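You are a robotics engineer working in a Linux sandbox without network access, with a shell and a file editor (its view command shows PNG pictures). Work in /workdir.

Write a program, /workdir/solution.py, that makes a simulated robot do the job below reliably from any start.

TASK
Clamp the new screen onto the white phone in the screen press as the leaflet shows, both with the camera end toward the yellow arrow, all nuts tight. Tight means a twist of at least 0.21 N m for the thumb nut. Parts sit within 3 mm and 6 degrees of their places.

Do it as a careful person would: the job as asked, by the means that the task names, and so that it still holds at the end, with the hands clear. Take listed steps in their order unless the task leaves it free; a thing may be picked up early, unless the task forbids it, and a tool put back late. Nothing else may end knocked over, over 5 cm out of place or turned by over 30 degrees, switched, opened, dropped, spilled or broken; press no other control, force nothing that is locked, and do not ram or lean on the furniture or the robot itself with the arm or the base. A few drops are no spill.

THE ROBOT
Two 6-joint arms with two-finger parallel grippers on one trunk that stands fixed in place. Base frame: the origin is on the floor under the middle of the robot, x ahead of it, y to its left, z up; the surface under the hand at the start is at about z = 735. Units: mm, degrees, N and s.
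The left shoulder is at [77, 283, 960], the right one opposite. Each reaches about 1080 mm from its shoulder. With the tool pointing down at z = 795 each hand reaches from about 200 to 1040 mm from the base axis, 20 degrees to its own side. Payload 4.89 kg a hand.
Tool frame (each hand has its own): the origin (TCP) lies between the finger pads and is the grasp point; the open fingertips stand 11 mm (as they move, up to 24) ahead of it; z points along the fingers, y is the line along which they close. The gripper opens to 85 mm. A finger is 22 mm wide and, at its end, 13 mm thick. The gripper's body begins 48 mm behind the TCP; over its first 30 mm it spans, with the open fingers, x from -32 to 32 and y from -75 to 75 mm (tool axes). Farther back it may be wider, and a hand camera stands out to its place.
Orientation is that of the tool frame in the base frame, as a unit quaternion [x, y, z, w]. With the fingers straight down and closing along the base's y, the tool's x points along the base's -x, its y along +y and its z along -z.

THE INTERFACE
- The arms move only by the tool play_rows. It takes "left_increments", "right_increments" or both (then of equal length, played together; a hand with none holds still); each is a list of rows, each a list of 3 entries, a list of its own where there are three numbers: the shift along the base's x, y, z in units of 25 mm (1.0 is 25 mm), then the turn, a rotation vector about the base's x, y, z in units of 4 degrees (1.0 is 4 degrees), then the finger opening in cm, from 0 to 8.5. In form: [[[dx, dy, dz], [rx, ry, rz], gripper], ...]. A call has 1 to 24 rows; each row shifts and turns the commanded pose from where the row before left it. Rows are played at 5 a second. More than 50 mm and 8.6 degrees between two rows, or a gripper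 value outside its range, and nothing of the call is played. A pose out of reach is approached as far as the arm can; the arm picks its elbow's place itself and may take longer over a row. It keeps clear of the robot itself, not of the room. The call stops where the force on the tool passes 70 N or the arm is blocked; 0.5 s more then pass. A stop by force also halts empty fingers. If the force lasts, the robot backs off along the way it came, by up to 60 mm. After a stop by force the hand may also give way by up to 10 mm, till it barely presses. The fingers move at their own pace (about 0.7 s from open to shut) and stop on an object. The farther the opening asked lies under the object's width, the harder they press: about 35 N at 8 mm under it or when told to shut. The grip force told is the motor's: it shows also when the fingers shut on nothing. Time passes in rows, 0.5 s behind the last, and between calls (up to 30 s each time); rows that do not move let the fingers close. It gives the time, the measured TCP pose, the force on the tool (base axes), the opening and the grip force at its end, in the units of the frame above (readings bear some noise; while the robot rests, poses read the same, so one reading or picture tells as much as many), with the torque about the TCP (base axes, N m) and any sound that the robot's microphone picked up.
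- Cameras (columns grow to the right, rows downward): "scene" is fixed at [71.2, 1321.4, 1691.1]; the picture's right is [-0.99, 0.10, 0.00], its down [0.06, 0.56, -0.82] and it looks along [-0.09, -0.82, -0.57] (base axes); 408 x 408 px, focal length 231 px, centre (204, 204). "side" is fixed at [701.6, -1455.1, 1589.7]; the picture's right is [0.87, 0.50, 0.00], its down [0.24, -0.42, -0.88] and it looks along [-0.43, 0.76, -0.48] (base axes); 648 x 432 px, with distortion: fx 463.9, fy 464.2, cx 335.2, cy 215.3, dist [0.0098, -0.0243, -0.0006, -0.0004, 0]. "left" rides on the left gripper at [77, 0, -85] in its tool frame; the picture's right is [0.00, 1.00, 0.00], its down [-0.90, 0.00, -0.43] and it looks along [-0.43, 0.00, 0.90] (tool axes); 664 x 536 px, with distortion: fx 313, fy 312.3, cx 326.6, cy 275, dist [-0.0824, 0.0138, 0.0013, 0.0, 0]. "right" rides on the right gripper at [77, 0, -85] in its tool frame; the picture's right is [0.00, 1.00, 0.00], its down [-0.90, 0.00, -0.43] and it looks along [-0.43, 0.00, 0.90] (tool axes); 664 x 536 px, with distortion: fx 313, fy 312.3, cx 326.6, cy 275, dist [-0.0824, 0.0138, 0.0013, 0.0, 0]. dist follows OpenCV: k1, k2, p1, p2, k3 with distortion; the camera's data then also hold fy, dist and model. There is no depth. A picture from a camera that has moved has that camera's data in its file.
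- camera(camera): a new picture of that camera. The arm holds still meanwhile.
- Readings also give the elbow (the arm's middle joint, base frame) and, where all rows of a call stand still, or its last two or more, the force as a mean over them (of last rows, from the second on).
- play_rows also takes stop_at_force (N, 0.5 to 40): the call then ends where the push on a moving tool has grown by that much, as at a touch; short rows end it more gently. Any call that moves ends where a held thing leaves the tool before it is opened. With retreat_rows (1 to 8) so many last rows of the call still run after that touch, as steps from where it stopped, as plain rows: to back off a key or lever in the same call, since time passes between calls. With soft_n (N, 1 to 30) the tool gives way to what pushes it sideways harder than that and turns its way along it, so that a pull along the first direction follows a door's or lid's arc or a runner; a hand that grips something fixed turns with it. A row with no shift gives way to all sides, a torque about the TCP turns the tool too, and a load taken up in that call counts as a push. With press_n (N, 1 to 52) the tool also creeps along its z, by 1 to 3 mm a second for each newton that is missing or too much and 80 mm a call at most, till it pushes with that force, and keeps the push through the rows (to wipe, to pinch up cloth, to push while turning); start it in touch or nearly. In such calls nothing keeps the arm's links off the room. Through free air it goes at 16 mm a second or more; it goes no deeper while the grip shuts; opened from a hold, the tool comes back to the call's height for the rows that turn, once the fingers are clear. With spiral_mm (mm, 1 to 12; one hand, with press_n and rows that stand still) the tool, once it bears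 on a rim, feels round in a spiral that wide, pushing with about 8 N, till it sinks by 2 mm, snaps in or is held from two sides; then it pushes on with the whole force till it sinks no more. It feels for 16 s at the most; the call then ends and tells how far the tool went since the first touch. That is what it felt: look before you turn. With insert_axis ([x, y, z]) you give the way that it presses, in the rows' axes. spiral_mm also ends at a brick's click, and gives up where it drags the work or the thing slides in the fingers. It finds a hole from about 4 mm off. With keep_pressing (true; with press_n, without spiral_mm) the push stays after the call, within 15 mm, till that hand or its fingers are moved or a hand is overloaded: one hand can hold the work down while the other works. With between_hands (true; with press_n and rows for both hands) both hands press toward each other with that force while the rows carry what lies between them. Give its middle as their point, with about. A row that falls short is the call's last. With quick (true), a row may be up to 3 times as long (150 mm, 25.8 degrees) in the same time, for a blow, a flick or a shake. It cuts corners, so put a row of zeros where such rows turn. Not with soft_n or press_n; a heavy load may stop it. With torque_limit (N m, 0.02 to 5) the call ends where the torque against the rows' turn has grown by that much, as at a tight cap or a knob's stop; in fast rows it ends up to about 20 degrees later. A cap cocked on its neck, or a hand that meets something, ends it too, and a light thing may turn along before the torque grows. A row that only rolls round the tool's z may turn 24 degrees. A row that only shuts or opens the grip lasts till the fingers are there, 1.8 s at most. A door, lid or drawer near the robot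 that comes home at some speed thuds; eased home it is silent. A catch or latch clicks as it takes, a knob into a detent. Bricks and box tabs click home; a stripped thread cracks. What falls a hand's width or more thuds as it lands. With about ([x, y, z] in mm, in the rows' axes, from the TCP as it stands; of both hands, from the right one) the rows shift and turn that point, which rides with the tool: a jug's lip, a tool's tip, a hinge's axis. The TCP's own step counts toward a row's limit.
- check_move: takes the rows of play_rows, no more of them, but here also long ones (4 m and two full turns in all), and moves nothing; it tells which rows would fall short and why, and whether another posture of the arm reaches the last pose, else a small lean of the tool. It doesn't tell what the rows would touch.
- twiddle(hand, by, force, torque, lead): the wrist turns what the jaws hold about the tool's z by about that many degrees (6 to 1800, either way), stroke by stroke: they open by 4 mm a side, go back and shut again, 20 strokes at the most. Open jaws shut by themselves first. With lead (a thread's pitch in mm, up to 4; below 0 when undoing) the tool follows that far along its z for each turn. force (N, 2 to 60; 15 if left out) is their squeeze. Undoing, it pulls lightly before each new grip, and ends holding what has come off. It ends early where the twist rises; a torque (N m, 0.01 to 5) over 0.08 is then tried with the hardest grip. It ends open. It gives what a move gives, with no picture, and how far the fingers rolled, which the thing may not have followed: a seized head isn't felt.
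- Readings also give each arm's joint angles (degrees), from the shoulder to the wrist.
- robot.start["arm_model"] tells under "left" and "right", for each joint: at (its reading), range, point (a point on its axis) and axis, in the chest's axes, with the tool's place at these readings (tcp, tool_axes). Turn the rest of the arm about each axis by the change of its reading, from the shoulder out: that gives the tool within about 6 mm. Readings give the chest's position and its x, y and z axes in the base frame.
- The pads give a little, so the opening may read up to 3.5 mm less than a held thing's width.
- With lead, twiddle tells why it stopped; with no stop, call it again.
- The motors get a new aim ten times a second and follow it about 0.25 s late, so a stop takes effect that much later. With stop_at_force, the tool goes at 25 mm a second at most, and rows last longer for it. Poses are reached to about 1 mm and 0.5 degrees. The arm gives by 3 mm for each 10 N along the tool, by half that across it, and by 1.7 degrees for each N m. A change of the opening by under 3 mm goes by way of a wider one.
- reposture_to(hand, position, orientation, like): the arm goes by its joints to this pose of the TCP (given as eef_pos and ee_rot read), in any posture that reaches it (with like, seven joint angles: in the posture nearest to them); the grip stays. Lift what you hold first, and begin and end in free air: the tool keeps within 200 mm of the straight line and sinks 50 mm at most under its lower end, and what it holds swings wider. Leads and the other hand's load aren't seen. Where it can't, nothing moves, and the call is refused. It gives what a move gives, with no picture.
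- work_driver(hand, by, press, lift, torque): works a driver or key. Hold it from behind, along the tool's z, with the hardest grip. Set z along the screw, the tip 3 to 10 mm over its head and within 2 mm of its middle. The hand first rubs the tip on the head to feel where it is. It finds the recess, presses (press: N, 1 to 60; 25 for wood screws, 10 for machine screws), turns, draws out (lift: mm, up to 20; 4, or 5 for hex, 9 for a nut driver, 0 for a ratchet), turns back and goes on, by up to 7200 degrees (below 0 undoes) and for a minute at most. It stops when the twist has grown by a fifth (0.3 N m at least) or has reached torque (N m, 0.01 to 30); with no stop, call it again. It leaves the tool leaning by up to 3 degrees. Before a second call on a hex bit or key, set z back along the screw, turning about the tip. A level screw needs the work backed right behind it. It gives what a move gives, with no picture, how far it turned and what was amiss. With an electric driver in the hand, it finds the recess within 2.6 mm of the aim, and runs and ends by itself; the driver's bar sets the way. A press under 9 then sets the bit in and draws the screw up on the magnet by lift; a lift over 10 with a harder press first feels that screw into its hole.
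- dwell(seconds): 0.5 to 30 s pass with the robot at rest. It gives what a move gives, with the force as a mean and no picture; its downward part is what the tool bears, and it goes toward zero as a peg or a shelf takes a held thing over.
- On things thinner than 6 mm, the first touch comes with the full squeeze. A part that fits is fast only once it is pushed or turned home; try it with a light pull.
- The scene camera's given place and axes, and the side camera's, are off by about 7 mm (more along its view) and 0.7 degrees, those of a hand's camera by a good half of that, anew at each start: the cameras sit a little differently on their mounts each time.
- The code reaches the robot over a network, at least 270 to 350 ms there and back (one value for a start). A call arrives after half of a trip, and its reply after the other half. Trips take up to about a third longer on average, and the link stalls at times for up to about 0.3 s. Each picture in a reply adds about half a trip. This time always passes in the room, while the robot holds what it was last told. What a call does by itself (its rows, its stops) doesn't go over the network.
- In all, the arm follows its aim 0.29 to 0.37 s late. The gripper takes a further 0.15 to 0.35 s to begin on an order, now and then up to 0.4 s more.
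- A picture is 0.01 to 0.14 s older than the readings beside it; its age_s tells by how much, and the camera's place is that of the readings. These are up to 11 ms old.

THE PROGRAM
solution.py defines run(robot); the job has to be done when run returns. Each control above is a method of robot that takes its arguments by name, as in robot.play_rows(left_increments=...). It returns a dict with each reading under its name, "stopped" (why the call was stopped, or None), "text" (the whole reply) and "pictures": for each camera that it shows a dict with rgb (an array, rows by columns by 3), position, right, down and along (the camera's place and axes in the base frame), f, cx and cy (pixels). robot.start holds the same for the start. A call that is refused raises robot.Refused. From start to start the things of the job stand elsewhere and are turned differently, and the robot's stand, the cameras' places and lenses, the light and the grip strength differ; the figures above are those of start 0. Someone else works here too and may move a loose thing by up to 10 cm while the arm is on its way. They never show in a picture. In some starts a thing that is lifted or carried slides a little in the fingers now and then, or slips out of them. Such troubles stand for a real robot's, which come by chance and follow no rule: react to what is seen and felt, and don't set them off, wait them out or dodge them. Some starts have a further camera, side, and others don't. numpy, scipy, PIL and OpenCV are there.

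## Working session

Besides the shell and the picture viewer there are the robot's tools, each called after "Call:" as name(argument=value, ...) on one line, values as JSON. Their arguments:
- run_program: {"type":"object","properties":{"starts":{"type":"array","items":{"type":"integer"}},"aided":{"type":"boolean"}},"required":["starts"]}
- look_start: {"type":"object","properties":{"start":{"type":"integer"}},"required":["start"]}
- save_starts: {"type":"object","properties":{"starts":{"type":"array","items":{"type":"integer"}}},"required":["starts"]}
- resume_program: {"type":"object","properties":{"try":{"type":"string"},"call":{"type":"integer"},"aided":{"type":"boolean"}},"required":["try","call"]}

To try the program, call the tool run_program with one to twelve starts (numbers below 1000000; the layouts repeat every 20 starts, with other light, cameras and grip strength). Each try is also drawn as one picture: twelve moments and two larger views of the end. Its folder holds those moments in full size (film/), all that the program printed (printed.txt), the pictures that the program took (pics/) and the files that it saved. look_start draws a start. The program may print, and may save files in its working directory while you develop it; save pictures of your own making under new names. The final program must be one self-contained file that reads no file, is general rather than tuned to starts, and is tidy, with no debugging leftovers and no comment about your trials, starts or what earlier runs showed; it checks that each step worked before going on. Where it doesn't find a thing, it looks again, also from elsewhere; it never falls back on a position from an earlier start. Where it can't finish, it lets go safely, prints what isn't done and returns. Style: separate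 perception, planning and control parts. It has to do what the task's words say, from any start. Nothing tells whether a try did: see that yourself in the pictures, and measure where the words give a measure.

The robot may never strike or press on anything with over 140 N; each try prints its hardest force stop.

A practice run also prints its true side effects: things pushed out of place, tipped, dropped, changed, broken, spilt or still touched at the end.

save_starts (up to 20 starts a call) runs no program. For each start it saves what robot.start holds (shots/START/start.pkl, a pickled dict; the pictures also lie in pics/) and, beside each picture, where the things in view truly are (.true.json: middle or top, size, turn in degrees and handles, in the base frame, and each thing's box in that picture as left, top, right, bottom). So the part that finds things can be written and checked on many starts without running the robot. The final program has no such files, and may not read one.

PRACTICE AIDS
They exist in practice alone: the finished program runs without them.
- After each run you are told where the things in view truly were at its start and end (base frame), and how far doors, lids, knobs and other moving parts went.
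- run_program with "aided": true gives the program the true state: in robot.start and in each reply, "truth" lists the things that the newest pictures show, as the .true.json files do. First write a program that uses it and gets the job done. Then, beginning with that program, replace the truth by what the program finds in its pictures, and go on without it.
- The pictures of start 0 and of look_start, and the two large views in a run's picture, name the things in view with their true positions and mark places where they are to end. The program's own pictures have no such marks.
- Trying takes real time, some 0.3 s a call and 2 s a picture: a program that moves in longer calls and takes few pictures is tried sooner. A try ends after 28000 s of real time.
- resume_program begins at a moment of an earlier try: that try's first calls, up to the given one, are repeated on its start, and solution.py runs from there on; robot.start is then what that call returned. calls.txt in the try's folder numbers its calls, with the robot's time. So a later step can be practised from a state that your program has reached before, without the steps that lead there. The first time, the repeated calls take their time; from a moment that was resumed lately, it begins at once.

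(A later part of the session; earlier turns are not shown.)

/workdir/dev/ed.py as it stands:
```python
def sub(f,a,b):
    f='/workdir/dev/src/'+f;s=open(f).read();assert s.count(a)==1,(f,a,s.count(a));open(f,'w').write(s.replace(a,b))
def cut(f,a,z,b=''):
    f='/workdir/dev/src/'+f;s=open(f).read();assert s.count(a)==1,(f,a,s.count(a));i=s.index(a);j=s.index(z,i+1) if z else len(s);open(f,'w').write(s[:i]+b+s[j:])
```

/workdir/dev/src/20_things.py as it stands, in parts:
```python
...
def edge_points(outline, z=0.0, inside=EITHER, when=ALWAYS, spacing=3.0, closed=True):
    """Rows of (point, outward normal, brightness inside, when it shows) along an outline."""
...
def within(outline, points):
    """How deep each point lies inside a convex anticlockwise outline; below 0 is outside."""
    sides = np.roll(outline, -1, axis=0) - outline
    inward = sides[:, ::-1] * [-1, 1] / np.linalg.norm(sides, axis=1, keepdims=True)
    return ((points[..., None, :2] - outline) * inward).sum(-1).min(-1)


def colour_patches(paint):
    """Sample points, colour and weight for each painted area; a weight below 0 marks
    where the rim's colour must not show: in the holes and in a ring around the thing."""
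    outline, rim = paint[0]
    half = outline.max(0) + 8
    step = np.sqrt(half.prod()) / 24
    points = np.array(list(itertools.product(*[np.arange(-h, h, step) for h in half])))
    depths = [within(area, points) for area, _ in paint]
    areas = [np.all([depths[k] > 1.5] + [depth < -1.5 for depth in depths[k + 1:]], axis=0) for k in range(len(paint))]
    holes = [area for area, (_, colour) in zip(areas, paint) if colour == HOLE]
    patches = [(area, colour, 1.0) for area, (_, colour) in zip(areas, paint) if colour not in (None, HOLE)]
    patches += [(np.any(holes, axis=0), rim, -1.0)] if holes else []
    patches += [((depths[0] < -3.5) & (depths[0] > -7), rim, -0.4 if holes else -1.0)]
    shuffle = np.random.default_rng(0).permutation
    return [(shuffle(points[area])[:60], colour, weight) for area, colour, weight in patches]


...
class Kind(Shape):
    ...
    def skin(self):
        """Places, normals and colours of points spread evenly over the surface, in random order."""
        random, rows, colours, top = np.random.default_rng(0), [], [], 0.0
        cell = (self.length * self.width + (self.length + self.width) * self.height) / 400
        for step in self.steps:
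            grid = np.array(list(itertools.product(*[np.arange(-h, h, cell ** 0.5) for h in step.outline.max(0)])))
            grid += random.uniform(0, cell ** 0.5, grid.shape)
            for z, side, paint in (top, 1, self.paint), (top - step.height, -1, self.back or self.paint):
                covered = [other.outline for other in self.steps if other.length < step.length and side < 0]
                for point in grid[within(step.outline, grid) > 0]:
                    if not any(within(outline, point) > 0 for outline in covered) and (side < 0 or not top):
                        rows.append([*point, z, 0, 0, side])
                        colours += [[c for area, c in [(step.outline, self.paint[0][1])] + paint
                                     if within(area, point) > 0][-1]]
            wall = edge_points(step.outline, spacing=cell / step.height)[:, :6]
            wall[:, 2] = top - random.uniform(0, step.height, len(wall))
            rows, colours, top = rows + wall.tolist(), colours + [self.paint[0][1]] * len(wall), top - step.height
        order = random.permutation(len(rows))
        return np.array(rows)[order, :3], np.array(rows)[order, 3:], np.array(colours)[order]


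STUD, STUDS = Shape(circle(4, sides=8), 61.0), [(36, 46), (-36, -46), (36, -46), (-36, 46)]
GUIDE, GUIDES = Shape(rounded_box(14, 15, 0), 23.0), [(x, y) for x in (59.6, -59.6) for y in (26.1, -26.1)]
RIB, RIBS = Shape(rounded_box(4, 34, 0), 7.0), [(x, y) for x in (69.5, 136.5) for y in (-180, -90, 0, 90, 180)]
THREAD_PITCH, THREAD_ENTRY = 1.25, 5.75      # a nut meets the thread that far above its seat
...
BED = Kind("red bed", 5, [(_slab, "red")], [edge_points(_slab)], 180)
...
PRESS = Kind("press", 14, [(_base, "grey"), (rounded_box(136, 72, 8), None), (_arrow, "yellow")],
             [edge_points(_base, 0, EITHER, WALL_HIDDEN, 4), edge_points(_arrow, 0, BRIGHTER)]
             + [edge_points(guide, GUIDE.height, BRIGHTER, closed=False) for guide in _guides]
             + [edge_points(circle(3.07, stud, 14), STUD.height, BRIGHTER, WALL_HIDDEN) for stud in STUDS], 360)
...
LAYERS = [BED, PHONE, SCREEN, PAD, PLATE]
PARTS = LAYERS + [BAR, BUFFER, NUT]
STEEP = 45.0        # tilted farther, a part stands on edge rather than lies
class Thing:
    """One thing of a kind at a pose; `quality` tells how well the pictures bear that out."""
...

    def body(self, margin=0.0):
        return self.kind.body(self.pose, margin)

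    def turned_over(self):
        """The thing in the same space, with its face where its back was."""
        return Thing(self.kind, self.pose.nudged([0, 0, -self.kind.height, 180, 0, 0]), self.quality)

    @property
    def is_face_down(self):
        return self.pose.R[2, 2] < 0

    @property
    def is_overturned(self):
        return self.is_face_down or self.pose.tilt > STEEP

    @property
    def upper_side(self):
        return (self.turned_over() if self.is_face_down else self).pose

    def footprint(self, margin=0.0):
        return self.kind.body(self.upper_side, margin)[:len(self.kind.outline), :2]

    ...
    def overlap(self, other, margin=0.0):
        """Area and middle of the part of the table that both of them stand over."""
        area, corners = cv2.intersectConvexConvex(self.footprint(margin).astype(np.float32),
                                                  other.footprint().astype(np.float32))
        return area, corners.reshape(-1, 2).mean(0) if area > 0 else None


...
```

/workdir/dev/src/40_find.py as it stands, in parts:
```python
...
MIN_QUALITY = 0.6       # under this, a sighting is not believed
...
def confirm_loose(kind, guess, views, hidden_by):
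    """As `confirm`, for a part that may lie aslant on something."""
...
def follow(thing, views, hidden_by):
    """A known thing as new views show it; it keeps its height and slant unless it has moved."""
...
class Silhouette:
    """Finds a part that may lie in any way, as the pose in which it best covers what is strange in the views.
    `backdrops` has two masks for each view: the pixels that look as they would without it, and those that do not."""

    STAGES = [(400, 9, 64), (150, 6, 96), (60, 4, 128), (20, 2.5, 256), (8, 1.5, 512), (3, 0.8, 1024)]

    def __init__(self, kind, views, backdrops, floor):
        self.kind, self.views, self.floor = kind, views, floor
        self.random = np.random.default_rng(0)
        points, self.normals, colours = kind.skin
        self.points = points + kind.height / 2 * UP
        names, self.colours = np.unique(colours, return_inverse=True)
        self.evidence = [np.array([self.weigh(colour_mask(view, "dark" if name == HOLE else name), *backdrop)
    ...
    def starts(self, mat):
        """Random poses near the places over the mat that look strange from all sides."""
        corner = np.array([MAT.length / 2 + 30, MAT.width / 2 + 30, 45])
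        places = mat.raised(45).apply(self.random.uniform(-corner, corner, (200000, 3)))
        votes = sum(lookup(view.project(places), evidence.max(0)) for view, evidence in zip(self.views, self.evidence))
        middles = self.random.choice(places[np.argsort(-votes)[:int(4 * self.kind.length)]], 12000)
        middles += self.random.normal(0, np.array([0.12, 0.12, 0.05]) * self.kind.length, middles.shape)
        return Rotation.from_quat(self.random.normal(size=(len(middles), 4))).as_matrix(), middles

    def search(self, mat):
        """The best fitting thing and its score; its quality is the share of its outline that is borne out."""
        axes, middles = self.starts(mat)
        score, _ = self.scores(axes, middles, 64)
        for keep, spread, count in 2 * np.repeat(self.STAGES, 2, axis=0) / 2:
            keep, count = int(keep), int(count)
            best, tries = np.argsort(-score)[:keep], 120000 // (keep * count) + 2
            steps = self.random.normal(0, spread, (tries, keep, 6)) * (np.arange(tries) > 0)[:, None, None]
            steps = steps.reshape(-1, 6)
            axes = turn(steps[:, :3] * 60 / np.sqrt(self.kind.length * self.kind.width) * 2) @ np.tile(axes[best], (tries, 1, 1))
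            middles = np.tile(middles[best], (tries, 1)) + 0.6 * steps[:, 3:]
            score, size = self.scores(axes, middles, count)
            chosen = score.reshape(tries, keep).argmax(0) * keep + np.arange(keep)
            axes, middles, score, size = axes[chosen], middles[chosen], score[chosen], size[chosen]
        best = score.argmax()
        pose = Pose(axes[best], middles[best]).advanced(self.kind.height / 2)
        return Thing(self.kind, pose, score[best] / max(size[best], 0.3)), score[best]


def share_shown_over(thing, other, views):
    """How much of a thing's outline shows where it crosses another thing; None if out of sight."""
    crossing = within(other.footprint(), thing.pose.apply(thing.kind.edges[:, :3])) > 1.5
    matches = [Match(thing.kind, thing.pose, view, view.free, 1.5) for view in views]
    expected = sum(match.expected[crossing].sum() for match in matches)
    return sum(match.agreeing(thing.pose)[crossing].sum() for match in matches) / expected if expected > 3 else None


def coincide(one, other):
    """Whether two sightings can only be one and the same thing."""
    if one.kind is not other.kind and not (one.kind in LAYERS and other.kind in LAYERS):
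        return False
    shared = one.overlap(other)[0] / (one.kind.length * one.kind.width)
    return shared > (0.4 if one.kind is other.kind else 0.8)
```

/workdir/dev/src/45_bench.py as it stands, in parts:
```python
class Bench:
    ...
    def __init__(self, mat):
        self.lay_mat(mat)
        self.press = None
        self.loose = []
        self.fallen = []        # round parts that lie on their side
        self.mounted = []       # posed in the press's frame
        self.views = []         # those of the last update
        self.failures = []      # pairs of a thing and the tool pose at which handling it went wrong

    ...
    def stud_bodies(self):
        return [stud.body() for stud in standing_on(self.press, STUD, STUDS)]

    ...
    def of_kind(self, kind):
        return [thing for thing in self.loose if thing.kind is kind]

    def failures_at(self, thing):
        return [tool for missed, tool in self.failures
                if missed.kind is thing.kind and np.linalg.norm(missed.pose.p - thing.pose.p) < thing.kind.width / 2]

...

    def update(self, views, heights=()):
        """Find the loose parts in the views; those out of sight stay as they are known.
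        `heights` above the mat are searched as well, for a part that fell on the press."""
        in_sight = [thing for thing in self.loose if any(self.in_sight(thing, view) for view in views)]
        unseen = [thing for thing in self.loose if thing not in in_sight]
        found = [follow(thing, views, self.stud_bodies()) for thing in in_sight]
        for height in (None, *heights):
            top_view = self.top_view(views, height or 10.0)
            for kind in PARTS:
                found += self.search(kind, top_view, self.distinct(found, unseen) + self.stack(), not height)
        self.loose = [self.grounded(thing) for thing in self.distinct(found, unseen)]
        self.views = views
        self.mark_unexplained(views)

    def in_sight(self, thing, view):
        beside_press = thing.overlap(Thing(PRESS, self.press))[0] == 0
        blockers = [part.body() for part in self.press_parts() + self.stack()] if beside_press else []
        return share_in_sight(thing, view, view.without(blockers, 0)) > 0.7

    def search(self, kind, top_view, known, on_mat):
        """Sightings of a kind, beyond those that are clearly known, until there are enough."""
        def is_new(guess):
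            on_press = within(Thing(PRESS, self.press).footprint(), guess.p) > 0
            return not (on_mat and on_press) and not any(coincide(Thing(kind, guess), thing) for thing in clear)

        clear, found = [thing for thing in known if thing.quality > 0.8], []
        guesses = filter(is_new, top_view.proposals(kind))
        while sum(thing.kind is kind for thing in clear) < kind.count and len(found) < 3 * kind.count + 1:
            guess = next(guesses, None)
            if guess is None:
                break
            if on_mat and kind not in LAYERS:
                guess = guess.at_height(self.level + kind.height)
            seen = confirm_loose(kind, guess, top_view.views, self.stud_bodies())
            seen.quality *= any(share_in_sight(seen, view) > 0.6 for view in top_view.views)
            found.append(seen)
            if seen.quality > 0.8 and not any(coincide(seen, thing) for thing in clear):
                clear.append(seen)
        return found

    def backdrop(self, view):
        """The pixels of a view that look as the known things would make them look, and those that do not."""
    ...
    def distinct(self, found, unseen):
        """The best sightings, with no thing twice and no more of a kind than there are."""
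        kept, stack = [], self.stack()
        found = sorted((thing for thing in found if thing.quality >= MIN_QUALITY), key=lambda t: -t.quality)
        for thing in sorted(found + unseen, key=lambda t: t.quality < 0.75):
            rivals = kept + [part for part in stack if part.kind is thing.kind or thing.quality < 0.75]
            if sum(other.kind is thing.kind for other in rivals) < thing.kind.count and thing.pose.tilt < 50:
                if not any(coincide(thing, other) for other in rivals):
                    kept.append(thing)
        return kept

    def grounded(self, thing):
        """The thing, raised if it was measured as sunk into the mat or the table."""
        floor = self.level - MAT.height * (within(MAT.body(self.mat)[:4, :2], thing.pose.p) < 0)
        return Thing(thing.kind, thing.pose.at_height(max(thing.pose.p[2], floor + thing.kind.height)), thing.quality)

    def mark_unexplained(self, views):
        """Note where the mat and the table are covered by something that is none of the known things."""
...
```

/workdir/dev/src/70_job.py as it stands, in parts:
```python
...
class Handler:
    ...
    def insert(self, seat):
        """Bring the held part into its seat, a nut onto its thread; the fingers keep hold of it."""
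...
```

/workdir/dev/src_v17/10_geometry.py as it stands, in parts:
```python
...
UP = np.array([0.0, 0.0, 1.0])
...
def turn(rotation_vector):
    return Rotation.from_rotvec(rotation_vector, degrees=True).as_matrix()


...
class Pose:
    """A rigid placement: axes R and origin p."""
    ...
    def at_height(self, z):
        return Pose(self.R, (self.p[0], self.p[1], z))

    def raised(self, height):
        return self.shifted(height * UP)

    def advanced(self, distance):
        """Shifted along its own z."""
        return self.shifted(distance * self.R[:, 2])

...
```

```bash
cd /workdir/dev; cat lost.py lost2.py t24.py show.py ed.py devlib.py; ls /workdir /workdir/dev; ls /workdir/runs 2>/dev/null | tail -30
```

```text
from t24 import *
from devlib import _slab,_board,_battery,_glass,_bar,_arrow
import os
def covered(view,bodies,margin=0):
    m=np.zeros_like(view.free)
    for body in bodies:
        between=(body[:,None]+body[None]).reshape(-1,3)/2
        cv2.fillConvexPoly(m,cv2.convexHull(view.project(between).round().astype(np.int32)),1)
    return cv2.dilate(m,np.ones((2*margin+1,)*2,np.uint8))>0
PAINT={BED:[(_slab,'red')],PHONE:[(_slab,"pale"),(_board,"green"),(_battery,"grey")],SCREEN:[(_slab,"pale"),(_glass,"dark")],PAD:[(_slab,'yellow')],PLATE:[(_slab,'pale')],BAR:[(_bar,'orange')]}
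def evidence(b,view,colours):
    has=lambda c:colour_mask(view,c)
    onmat=covered(view,[MAT.body(b.mat,-3)[:4]])
    usual=np.where(onmat,has('blue'),has('wood')|has('blue'));sure=onmat.copy()
    r=covered(view,[PRESS.body(b.press,1)]);usual=usual|(r&has('dark')&~has('pale'))
    st=b.stack();layers=[t for t in st if t.kind in LAYERS]
    sure&=~covered(view,[t.body(1) for t in layers],1)
    for t in layers[-1:]:
        for o,c in PAINT[t.kind]:
            r=covered(view,[t.pose.apply(lifted(o,0))]);usual=np.where(r,has(c),usual);sure|=r
    unsure=covered(view,[t.body(1) for t in uprights(b.press)+b.loose+st[len(layers):]]+[b.press.apply(lifted(_arrow,0))],1)
    ok=(view.free>0)&~unsure
    return np.stack([cv2.GaussianBlur((np.where(usual,has(c)-1.,sure*(0.5+0.5*has(c)))*ok).astype(np.float32),(0,0),1.5) for c in colours])
def samples(kind):
    nx,ny=(12,6) if kind.width>30 else (16,3)
    P=np.array([(x,y) for x in ((np.arange(nx)+.5)/nx-.5)*kind.length for y in ((np.arange(ny)+.5)/ny-.5)*kind.width])
    if kind is SCREEN: P=np.array([(x,y) for x in ((np.arange(nx)+.5)/nx-.5)*kind.length for y in np.linspace(-27,27,7)])
    idx=np.zeros(len(P),int)
    for k,(o,c) in enumerate(PAINT[kind]): idx[within(o,P)>0]=k
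    return lifted(P,0),idx,[c for _,c in PAINT[kind]]
def search(b,V,kind,seed=0,N=20000):
    rng=np.random.default_rng(seed);P,idx,cols=samples(kind)
    E=[evidence(b,v,cols) for v in V]
    def look(e,v,pts,i):
        px=np.rint(v.project(pts)).astype(int)
        return e[i,px[...,1].clip(0,e.shape[1]-1),px[...,0].clip(0,e.shape[2]-1)]
    def score(R,p):
        pts=np.einsum('nij,kj->nki',R,P)+p[:,None];s=0
        for v,e in zip(V,E):
            ray=v.camera().p-p;f=(ray*R[:,:,2]).sum(1)/np.linalg.norm(ray,axis=1)
            s=s+np.abs(f)*look(e,v,pts,idx*(f>0)[:,None]).mean(1)
        return s/len(V)-0.02*np.maximum(0,b.level-pts[...,2].min(1))
    pts=b.mat.apply(rng.uniform([-190,-250,0],[190,250,90],(100000,3)))
    vote=sum(look(e.max(0)[None],v,pts,0) for v,e in zip(V,E))
    top=pts[np.argsort(-vote)[:300]]
    p=top[rng.integers(len(top),size=N)]+rng.normal(0,[15,15,6],(N,3));R=Rotation.random(N,random_state=seed).as_matrix()
    s=score(R,p)
    for keep,sig in (400,9),(200,7),(100,5),(60,4),(40,3),(20,2),(20,1.5),(10,1),(10,.7):
        o=np.argsort(-s)[:keep];R,p,s=R[o],p[o],s[o]
        for _ in range(2):
            k=max(5,1500//keep)
            R2=(Rotation.from_rotvec(rng.normal(0,1.5*sig,(keep*k,3)),degrees=True).as_matrix()@np.repeat(R,k,0));p2=np.repeat(p,k,0)+rng.normal(0,0.7*sig,(keep*k,3))
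            s2=score(R2,p2);j=s2.reshape(keep,k).argmax(1)+np.arange(keep)*k;u=s2[j]>s
            R[u],p[u],s[u]=R2[j][u],p2[j][u],s2[j][u]
    i=s.argmax();return Pose(R[i],p[i]),s[i],E
def have(run,lo,hi): return [n for n in range(lo,hi+1) if os.path.exists(f'/workdir/runs/{run}/v{n:03d}.pkl') and os.path.getsize(f'/workdir/runs/{run}/v{n:03d}.pkl')>1e5]
CASES=[('016_start126',13,19,1),('018_start129',20,26,2),('018_start133',9,15,0),('018_start133',50,56,0),('016_start114',22,28,3),('016_start128',9,15,0),('012_start106',17,23,2),('012_start109',27,33,4),('012_start103',32,38,5),
('017_start3',134,163,0),('017_start4',112,139,1),('017_start5',95,124,0),('017_start7',120,130,3),('017_start10',42,72,0),('017_start11',101,119,5),('017_start9',77,81,5)]
def case(run,lo,hi,m):
    ns=[n for n in have(run,lo,hi) if lv(run,n).o[list(lv(run,n).o['pictures'])[0]+'_grip_width']>80][:8]
    b,V=bench_from(run,ns,m);kind=seats()[m].kind
    if kind.count==1:b.loose=[t for t in b.loose if t.kind is not kind]
    else: b.loose=[t for t in b.loose if t.kind is not kind or np.linalg.norm((t.pose.p-b.press.p)[:2])>140]
    return b,V,kind
def sheet(b,V,kind,pose,n=4):
    out=[]
    for v in sorted(V,key=lambda v:-share_in_sight(Thing(kind,pose),v)+np.linalg.norm(v.camera().p-pose.p)/1000)[:n]:
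        c=v.project(pose.p[None])[0].astype(int).clip(110,[553,425])
        im=draw(v,mask=False);cv2.polylines(im,[(v.project(pose.apply(lifted(kind.outline,0)))*16).astype(np.int32)],True,(0,255,0),1,shift=4)
        out.append(cv2.resize(im[c[1]-110:c[1]+110,c[0]-110:c[0]+110],(170,170),interpolation=cv2.INTER_AREA))
    return out+[np.zeros_like(out[0])]*(n-len(out))
if __name__=='__main__':
    ims=[]
    for c in CASES:
        try:b,V,kind=case(*c)
        except Exception as e: print(c,repr(e));continue
        t0=time.time();pose,s,E=search(b,V,kind);q=b.press.inverse()@pose
        print(c,len(V),kind.name,ps(q),'up' if q.R[2,2]>0 else 'DOWN',round(float(s),2),round(time.time()-t0,1),flush=True)
        ims+=sheet(b,V,kind,pose)
    cv2.imwrite('/tmp/a.png',grid(ims,8))
from lost import *
if __name__=='__main__':
    ims=[]
    for c in CASES:
        if c[0] in('017_start3','017_start4','017_start10'):continue
        b,V,kind=case(*c)
        t0=time.time();t,s=Silhouette(kind,V,[b.backdrop(v) for v in V],b.level).search(b.mat);pose=t.pose;q=b.press.inverse()@pose
        e=''
        if pose.tilt<45:
            g=t.upper_side;r=confirm_loose(kind,g,V,b.stud_bodies());e=f'edge q{r.quality:.2f} t{r.pose.tilt:.1f} d{(g.inverse()@r.pose).p} {turn_vector((g.inverse()@r.pose).R)}'
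        print(c[0],len(V),kind.name,ps(q),'up' if q.R[2,2]>0 else 'DOWN',f's{s:.2f} q{t.quality:.2f}',round(time.time()-t0,1),e,flush=True)
        ims+=sheet(b,V,kind,pose)
    cv2.imwrite('/tmp/a.png',grid(ims,8))
from show import *
class FakeRobot:
    def __init__(s,n): s.start=pickle.load(open(f'/workdir/shots/{n%20}/start.pkl','rb'))
    def check_move(s,**k): return {}
def bench_from(run,ns,mounted=0,heights=()):
    V=[lv(run,n) for n in ns]
    if ns[0]==1:
        w=lv(run,8)
        for v in V:v.mount.values=w.mount.values;v.press=w.press
    b=Bench(find_mat(V[:4],737));b.press=V[-1].press;b.mounted=seats()[:mounted]
    b.measure_press(V);b.measure_mat(V);b.update(V,heights);return b,V
def things(b):
    for t in b.loose: print('  ',t.kind.name,ps(t.pose),f'q{t.quality:.2f}')
def gs(g): return f'{g.thing.kind.name} h{g.pose.heading:.0f} o{g.held().pose.p[0]:.0f} tilt{g.pose.tilt:.0f} r{g.held().pose.tilt:.0f} g{(g.opening-g.thing.kind.width)/2:.1f} d{g.depth:.1f} c{g.cost:.1f}'
if __name__=='__main__':
    b,V=bench_from('012_start111',range(16,23),2)
    v=lv('012_start111',23);b.update([v]);things(b)
    for t in b.loose:
        if t.kind in (PAD,SCREEN):
            print(t.kind.name,[c.kind.name for c in b.covers(t)])
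            for g in sorted(grasps_of(t,b),key=lambda g:g.cost)[:6]:print(gs(g))
    print([t.kind.name for t in obstacles_to(SCREEN,b)])
from devlib import *
KINDS={k.name:k for k in PARTS}
def lv(run,n):
    m={};v=loadv(f'/workdir/runs/{run}/v{n:03d}.pkl',m);v.mount.values=v.o['mount'];v.press=Pose(*v.o['press']) if v.o.get('press') else None
    h=v.o.get('held');v.held=Thing(KINDS[h[0]],v.tool@Pose(h[1],h[2])) if h else None
    return v
if __name__=='__main__':
    ims=[]
    for a in sys.argv[1:]:
        r,ns=a.split(':');r=glob.glob(f'/workdir/runs/{r.replace("_","_start")}')[0].split('/')[-1]
        for n in ns.split(','):
            im=draw(lv(r,int(n)),mask=False);cv2.putText(im,f'{r} {n}',(5,525),0,.7,(0,255,255),2);ims.append(im)
    im=grid(ims,min(3,len(ims)));k=min(1,1400/im.shape[1]);cv2.imwrite('/tmp/a.png',cv2.resize(im,None,fx=k,fy=k,interpolation=cv2.INTER_AREA))
def sub(f,a,b):
    f='/workdir/dev/src/'+f;s=open(f).read();assert s.count(a)==1,(f,a,s.count(a));open(f,'w').write(s.replace(a,b))
def cut(f,a,z,b=''):
    f='/workdir/dev/src/'+f;s=open(f).read();assert s.count(a)==1,(f,a,s.count(a));i=s.index(a);j=s.index(z,i+1) if z else len(s);open(f,'w').write(s[:i]+b+s[j:])
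import glob,pickle,json,sys,time
for _f in sorted(glob.glob('/workdir/dev/src/[1-9]*.py')): exec(compile(open(_f).read(),_f,'exec'))
np.set_printoptions(precision=2,suppress=True,linewidth=170)
def loadv(f,mounts):
    o=pickle.load(open(f,'rb'));h=list(o['pictures'])[0];p=o['pictures'][h]
    tool=Pose(Rotation.from_quat(o[h+'_ee_rot']).as_matrix(),o[h+'_eef_pos'])
    if h not in mounts: mounts[h]=Mount(p,tool)
    v=View(p,tool,o[h+'_grip_width'],mounts[h]);v.o=o;v.name=f.split('/')[-1];return v
def ps(p): return f"({p.p[0]:.1f},{p.p[1]:.1f},{p.p[2]:.1f}) yaw {p.yaw:.1f} tilt {p.tilt:.1f}"
def draw(v,items=(),k=1,crop=None,mask=True):
    im=np.clip(v.image[:,:,::-1],0,255).astype(np.uint8).copy()
    im=cv2.resize(im,None,fx=k,fy=k,interpolation=cv2.INTER_CUBIC)
    if mask:
        cs,_=cv2.findContours(cv2.resize(v.free,None,fx=k,fy=k,interpolation=cv2.INTER_NEAREST),cv2.RETR_LIST,cv2.CHAIN_APPROX_NONE);cv2.drawContours(im,cs,-1,(255,0,255),1)
    for kind,pose in items:
        for a in v.project(pose.apply(kind.edges[:,:3])): cv2.circle(im,tuple(np.round((a+.5)*k-.5).astype(int)),1,(0,255,0),-1)
    if crop: im=im[int(crop[1]*k):int(crop[3]*k),int(crop[0]*k):int(crop[2]*k)]
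    return im
def grid(L,n):
    L=list(L)
    while len(L)%n:L.append(np.zeros_like(L[0]))
    return np.vstack([np.hstack(L[i:i+n]) for i in range(0,len(L),n)])
NAMES={'screen press base':PRESS,'red rubber bed':BED,'white phone body':PHONE,'new screen':SCREEN,'yellow rubber pad':PAD,'pressure plate':PLATE,'cross bar':BAR,'rubber buffer':BUFFER,'thumb nut':NUT}
def truth_pose(t):
    k=NAMES[t['name']];c=t['centre']
    return k,Pose.level(c[0],c[1],751 if k is PRESS else c[2]+k.height/2,t['yaw']+90)
def loadrun(d,cal=True):
    m={};V=[loadv(f,m) for f in sorted(glob.glob(d+'/v*.pkl'))];T=[]
    for v in V:
        for t in v.o['truth']:
            if t['name'] in NAMES and not any(u['name']==t['name'] and np.linalg.norm(np.subtract(u['centre'],t['centre']))<5 for u in T):T.append(t)
    T=[truth_pose(t) for t in T];press=[p for k,p in T if k is PRESS][0]
    if cal:press=fit_pose(PRESS,press,V[4:7],(20,20,10,.01,.01,10),(14,10)+WIDE,mount=V[0].mount).pose
    return V,T,press
RUNS=sorted(glob.glob('/workdir/runs/00[89]_*'))
/workdir:
dev
pics
runs
shots
solution.py
start0

/workdir/dev:
a.txt
b.txt
base.py
build.sh
collect.py
collect2.py
cols.pkl
core0.py
dbg.py
devlib.py
diag.py
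draft.py
ed.py
exp2.py
exp2b.py
exp3.py
exp4.py
exp_track.py
geo0.py
layouts.png
layouts.py
lost.py
lost2.py
m2.py
m3.py
m_press.py
o.png
rep.sh
resume.py
sheet.py
sheet0.png
sheet1.png
sheet2.png
sheet3.png
show.py
src
src_v10
src_v12
src_v16
src_v17
starts.txt
t1.py
t10.py
t11.py
t12.py
t13.py
t14.py
t15.py
t16.py
t17.py
t18.py
t2.py
t20.py
t21.py
t22.py
t23.py
t24.py
t25.py
t26.py
t27.py
t28.py
t29.py
t3.py
t30.py
t31.py
t32.py
t33.py
t34.py
t35.py
t36.py
t37.py
t38.py
t39.py
t4.py
t40.py
t41.py
t42.py
t5.py
t6.py
t7.py
t8.py
t9.py
v.png
v2.png
x0.npy
016_start118
016_start119
016_start122
016_start126
016_start128
016_start131
017_start0
017_start1
017_start10
017_start11
017_start13
017_start19
017_start3
017_start4
017_start5
017_start6
017_start7
017_start9
018_start120
018_start121
018_start123
018_start124
018_start125
018_start127
018_start129
018_start130
018_start133
018_start139
018_start146
018_start151
```

```bash
cd /workdir/dev; python lost2.py
```

```text
016_start126 7 phone (83.7,-8.6,19.0) yaw -4.1 tilt 31.7 up s1.36 q0.64 4.7 edge q0.89 t32.5 d[-0.63 -0.23  0.46] [-0.41  0.83  0.37]
018_start129 7 screen (1.7,-5.4,17.9) yaw -179.7 tilt 11.7 up s1.02 q0.42 4.6 edge q0.96 t12.4 d[1.56 0.19 1.07] [  3.25  -1.3  179.2 ]
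018_start133 7 red bed (91.4,154.3,-4.5) yaw -157.3 tilt 4.0 up s1.92 q0.95 4.1 edge q0.99 t4.3 d[0.12 0.37 0.25] [ 2.25  1.14 -0.98]
018_start133 7 red bed (4.9,-80.4,3.7) yaw -1.7 tilt 2.8 up s1.98 q0.85 4.3 edge q0.95 t0.1 d[-0.74  0.79  1.1 ] [ 1.02 -2.64  0.57]
016_start114 7 yellow pad (0.8,9.2,22.5) yaw -178.6 tilt 15.1 up s1.82 q0.77 4.2 edge q0.98 t11.8 d[ 0.04 -0.47  0.94] [ 3.33  1.13 -0.89]
016_start128 7 red bed (-81.3,-73.2,-0.8) yaw 171.6 tilt 0.8 DOWN s1.74 q0.73 4.3 edge q0.98 t1.4 d[0.06 0.18 0.26] [-1.83 -0.88  0.04]
012_start106 7 screen (-14.8,117.8,-7.3) yaw 8.7 tilt 8.3 up s2.40 q0.93 4.6 edge q1.00 t10.4 d[ 0.16 -0.43  0.11] [ 2.08 -0.07 -0.2 ]
012_start109 7 pressure plate (129.0,-138.0,0.7) yaw -178.4 tilt 1.0 up s1.68 q0.92 4.5 edge q1.00 t7.3 d[ 1.13 -1.36 -1.77] [7.56 0.92 0.59]
012_start103 7 cross bar (-10.9,132.6,-4.7) yaw 167.6 tilt 1.4 up s1.61 q0.83 4.5 edge q0.91 t3.1 d[ 0.75 -0.23 -1.98] [-4.49 -0.01 -0.17]
017_start5 3 red bed (29.5,25.1,39.7) yaw -164.8 tilt 57.7 up s0.37 q0.75 1.8 
017_start7 6 yellow pad (45.7,62.3,24.7) yaw -39.1 tilt 66.9 up s0.61 q0.76 3.5 
017_start11 5 cross bar (63.7,67.5,17.0) yaw 77.0 tilt 88.5 DOWN s0.43 q0.54 3.0 
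017_start9 3 cross bar (20.3,44.6,13.9) yaw -72.1 tilt 29.9 DOWN s0.49 q0.60 2.1 edge q0.92 t33.2 d[ 0.24 -0.84  2.33] [-5.08 -2.29 -0.38]
```

```bash
cd /workdir/dev; cat > /tmp/e1.py <<'EOF'
import sys; sys.path.insert(0,'/workdir/dev')
from ed import *
# --- things
sub('20_things.py','''def colour_patches(paint):''','''def spread_over(half_size, step):
    return np.array(list(itertools.product(*[np.arange(-half, half, step) for half in half_size])))


def colour_patches(paint):''')
sub('20_things.py','''    step = np.sqrt(half.prod()) / 24
    points = np.array(list(itertools.product(*[np.arange(-h, h, step) for h in half])))
''','''    points = spread_over(half, np.sqrt(half.prod()) / 24)
''')
cut('20_things.py','''        random, rows, colours, top =''','''

STUD, STUDS''','''        def colour_at(place, paint):
            return next((colour for area, colour in paint[::-1] if within(area, place) > 0), rim)

        random, rim, spots, top = np.random.default_rng(0), self.paint[0][1], [], 0.0
        spacing = np.sqrt(self.length * self.width + (self.length + self.width) * self.height) / 20
        for step in self.steps:
            places = spread_over(step.outline.max(0), spacing)
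            places += random.uniform(0, spacing, places.shape)
            for place in places[within(step.outline, places) > 0]:
                spots.append(((*place, top), UP, colour_at(place, self.paint)))
                spots.append(((*place, top - step.height), -UP, colour_at(place, self.back or self.paint)))
            for row in edge_points(step.outline, spacing=spacing ** 2 / step.height):
                spots.append(((*row[:2], top - random.uniform(0, step.height)), row[3:6], rim))
            top -= step.height
        random.shuffle(spots)
        return [np.array(column) for column in zip(*spots)]
''')
# --- silhouette
cut('40_find.py','''    def search(self, mat):''','''

def share_shown_over''','''    def improve(self, axes, middles, spread, count):
        """For each pose the best of some random changes of it, sorted from the best on."""
        tries, turning = 120000 // (len(axes) * count) + 2, 120 / np.sqrt(self.kind.length * self.kind.width)
        steps = self.random.normal(0, spread, (tries * len(axes), 6))
        steps[:len(axes)] = 0
        axes = turn(turning * steps[:, :3]) @ np.tile(axes, (tries, 1, 1))
        middles = 0.6 * steps[:, 3:] + np.tile(middles, (tries, 1))
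        scores = self.scores(axes, middles, count)[0].reshape(tries, -1)
        chosen = np.ravel_multi_index((scores.argmax(0), np.arange(scores.shape[1])), scores.shape)
        chosen = chosen[np.argsort(-scores.max(0))]
        return axes[chosen], middles[chosen]

    def search(self, mat):
        """The best fitting thing and its score; its quality is the share of its outline that is borne out."""
        axes, middles = self.starts(mat)
        for keep, spread, count in self.STAGES:
            for _ in range(2):
                axes, middles = self.improve(axes[:keep], middles[:keep], spread, count)
        (score,), (size,) = self.scores(axes[:1], middles[:1], len(self.points))
        pose = Pose(axes[0], middles[0]).advanced(self.kind.height / 2)
        return Thing(self.kind, pose, score / max(size, 0.3)), score
''')
sub('40_find.py','''        """Random poses near the places over the mat that look strange from all sides."""''','''        """Random poses near the places over the mat that look strange from all sides, the best first."""''')
sub('40_find.py','''        return Rotation.from_quat(self.random.normal(size=(len(middles), 4))).as_matrix(), middles
''','''        axes = Rotation.from_quat(self.random.normal(size=(len(middles), 4))).as_matrix()
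        order = np.argsort(-self.scores(axes, middles, 64)[0])
        return axes[order], middles[order]
''')
sub('40_find.py','''    STAGES = [(400''','''    # how many poses go on, how far they are varied, and at how many points they are judged
    STAGES = [(400''')
# --- bench
sub('45_bench.py','''        self.fallen = []        # round parts that lie on their side
''','')
sub('45_bench.py','''    def failures_at(self''','''    def missing(self):
        known = [thing.kind for thing in self.loose + self.mounted]
        return [kind for kind in PARTS if known.count(kind) < kind.count]

    def next_of_kind(self, kind):
        """The loose parts to choose from; one that fell on the stack has to go first."""
        stack, parts = Thing(BED, self.press), self.of_kind(kind)
        return [part for part in parts if part.overlap(stack)[0] > 0] or parts

    def failures_at(self''')
cut('45_bench.py','''    def update(self, views''','''    def in_sight''','''    def update(self, views):
        """Find the parts that lie face up on the mat; others, and those out of sight, stay as they are known."""
        in_sight = [thing for thing in self.loose
                    if not thing.is_overturned and any(self.in_sight(thing, view) for view in views)]
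        unseen = [thing for thing in self.loose if thing not in in_sight]
        found = [follow(thing, views, self.stud_bodies()) for thing in in_sight]
        top_view = self.top_view(views, 10.0)
        for kind in PARTS:
            found += self.search(kind, top_view, self.distinct(found, unseen) + self.stack())
        self.loose = [self.grounded(thing) for thing in self.distinct(found, unseen)]
        self.views = views
        self.mark_unexplained(views)

    def find_lost(self):
        """Search the last views for missing parts, which may stand on edge, lie face down or lie on the press."""
        while self.missing():
            backdrops = [self.backdrop(view) for view in self.views]
            found = [Silhouette(kind, self.views, backdrops, self.level).search(self.mat) for kind in self.missing()]
            believed = filter(None, (self.checked(thing) for thing, _ in sorted(found, key=lambda pair: -pair[1])))
            thing = next(believed, None)
            if thing is None:
                return
            self.loose.append(thing)
            self.mark_unexplained(self.views)

    def checked(self, silhouette):
        """The part that a silhouette stands for, fitted on its edges if it lies face up; None if it is doubtful."""
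        kind = silhouette.kind
        thing = Thing(kind, silhouette.pose if kind.back else silhouette.upper_side, MIN_QUALITY)
        if thing.pose.tilt < STEEP:
            seen = confirm_loose(kind, thing.upper_side, self.views, self.stud_bodies())
            if seen.quality >= MIN_QUALITY and not any(coincide(seen, other) for other in self.of_kind(kind)):
                return seen if silhouette.quality > 0.2 else None
        return thing if silhouette.quality > 0.5 else None

''')
cut('45_bench.py','''    def search(self, kind''','''        clear, found =''','''    def search(self, kind, top_view, known):
        """Sightings of a kind beside the press, beyond those that are clearly known, until there are enough."""
        def is_new(guess):
            on_press = within(Thing(PRESS, self.press).footprint(), guess.p) > 0
            return not on_press and not any(coincide(Thing(kind, guess), thing) for thing in clear)

''')
sub('45_bench.py','if on_mat and kind not in LAYERS:','if kind not in LAYERS:')
cut('45_bench.py','''        kept, stack = [], self.stack()''','''        return kept''','''        found = [thing for thing in found if thing.quality >= MIN_QUALITY and not thing.is_overturned]
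        found, kept = sorted(found, key=lambda thing: -thing.quality), []
        for thing in sorted(found + unseen, key=lambda thing: thing.quality < 0.75):
            rivals = kept + [part for part in self.stack() if part.kind is thing.kind]
            if sum(other.kind is thing.kind for other in rivals) < thing.kind.count:
                if not any(coincide(thing, other) for other in rivals):
                    kept.append(thing)
''')
sub('45_bench.py','''        return Thing(thing.kind, thing.pose.at_height(max(thing.pose.p[2], floor + thing.kind.height)), thing.quality)''',
'''        sunk = floor + thing.kind.height / 2 - thing.middle[2]
        return Thing(thing.kind, thing.pose.raised(max(0.0, sunk)), thing.quality)''')
sub('20_things.py','''    @property
    def is_face_down''','''    @property
    def middle(self):
        return self.pose.advanced(-self.kind.height / 2).p

    @property
    def is_face_down''')
EOF
python /tmp/e1.py; sed -i 's/,heights=())/)/; s/b.update(V,heights)/b.update(V)/' t24.py; python lost2.py; cat t37.py | head -30; grep -l find_fallen *.py
```

```text
016_start126 7 phone (83.6,-9.1,17.0) yaw -4.3 tilt 30.2 up s1.36 q0.63 5.1 edge q0.97 t31.8 d[-0.92 -0.76  2.11] [-1.05  1.47  0.83]
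018_start129 7 screen (0.6,-5.5,18.6) yaw -178.8 tilt 11.9 up s1.03 q0.43 4.6 edge q0.96 t12.4 d[ 0.46 -0.01  0.5 ] [ -1.87  -0.74 178.98]
018_start133 7 red bed (91.3,154.1,-4.3) yaw -158.2 tilt 3.8 up s1.92 q0.95 4.4 edge q0.99 t4.3 d[-0.02  0.17  0.02] [ 0.81  0.69 -0.14]
018_start133 7 red bed (4.3,-80.8,4.0) yaw -1.8 tilt 1.0 up s1.99 q0.86 4.7 edge q0.95 t0.1 d[-0.07  1.24  0.83] [-0.68 -0.59  0.69]
016_start114 7 yellow pad (0.4,10.9,17.5) yaw 1.3 tilt 10.7 DOWN s1.83 q0.77 4.8 edge q0.98 t11.8 d[ 0.38 -0.33  1.24] [ 1.09 -0.78 -0.8 ]
016_start128 7 red bed (-82.4,-74.2,2.9) yaw -10.3 tilt 3.3 up s1.70 q0.72 4.6 edge q0.98 t1.4 d[0.73 1.17 1.6 ] [-0.79 -2.24  2.06]
012_start106 7 screen (-14.8,117.9,-7.4) yaw -170.6 tilt 9.0 up s2.40 q0.92 4.7 edge q1.00 t10.4 d[-0.13  0.54  0.24] [  0.61   2.23 179.08]
012_start109 7 pressure plate (129.3,-137.9,-9.1) yaw -178.2 tilt 1.3 DOWN s1.66 q0.92 4.5 edge q1.00 t7.3 d[ 1.43 -1.54 -1.96] [ 8.62 -0.08  0.46]
012_start103 7 cross bar (-11.5,133.4,-4.4) yaw 167.6 tilt 5.4 up s1.61 q0.85 5.0 edge q0.91 t3.1 d[-0.05  0.25 -2.36] [-8.49  0.63 -0.12]
017_start5 3 red bed (30.5,25.0,39.4) yaw -164.6 tilt 57.9 up s0.37 q0.75 2.1 
017_start7 6 yellow pad (46.8,61.5,23.3) yaw -39.1 tilt 66.5 up s0.62 q0.75 3.9 
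017_start11 5 cross bar (63.3,67.5,16.5) yaw 76.5 tilt 86.8 up s0.42 q0.48 3.2 
017_start9 3 cross bar (19.3,49.5,23.4) yaw 107.8 tilt 34.5 up s0.49 q0.61 1.8 edge q0.97 t33.2 d[ 0.12  0.38 -0.48] [-5.63  0.63 -0.15]
from t30 import *
b,V=bench_from('016_start119',range(1,8))
print(ps(b.mat));v=lv('016_start119',8);b.update([v])
t=b.of_kind(BED)[0];print(ps(t.pose))
ims=[]
for v in v,V[2]:
    c=v.project(t.pose.p[None])[0]
    ims.append(draw(v,[(MAT,b.mat),(BED,t.pose)],k=2,crop=(max(0,int(c[0])-170),max(0,int(c[1])-200),max(0,int(c[0])-170)+340,max(0,int(c[1])-200)+330),mask=False))
cv2.imwrite('/tmp/a.png',grid(ims,2))
for r in b.ribs():print(ps(r.pose))
for g in sorted(grasps_of(t,b),key=lambda g:g.cost)[:8]:print(gs(g))
dbg.py
exp3.py
t30.py
```

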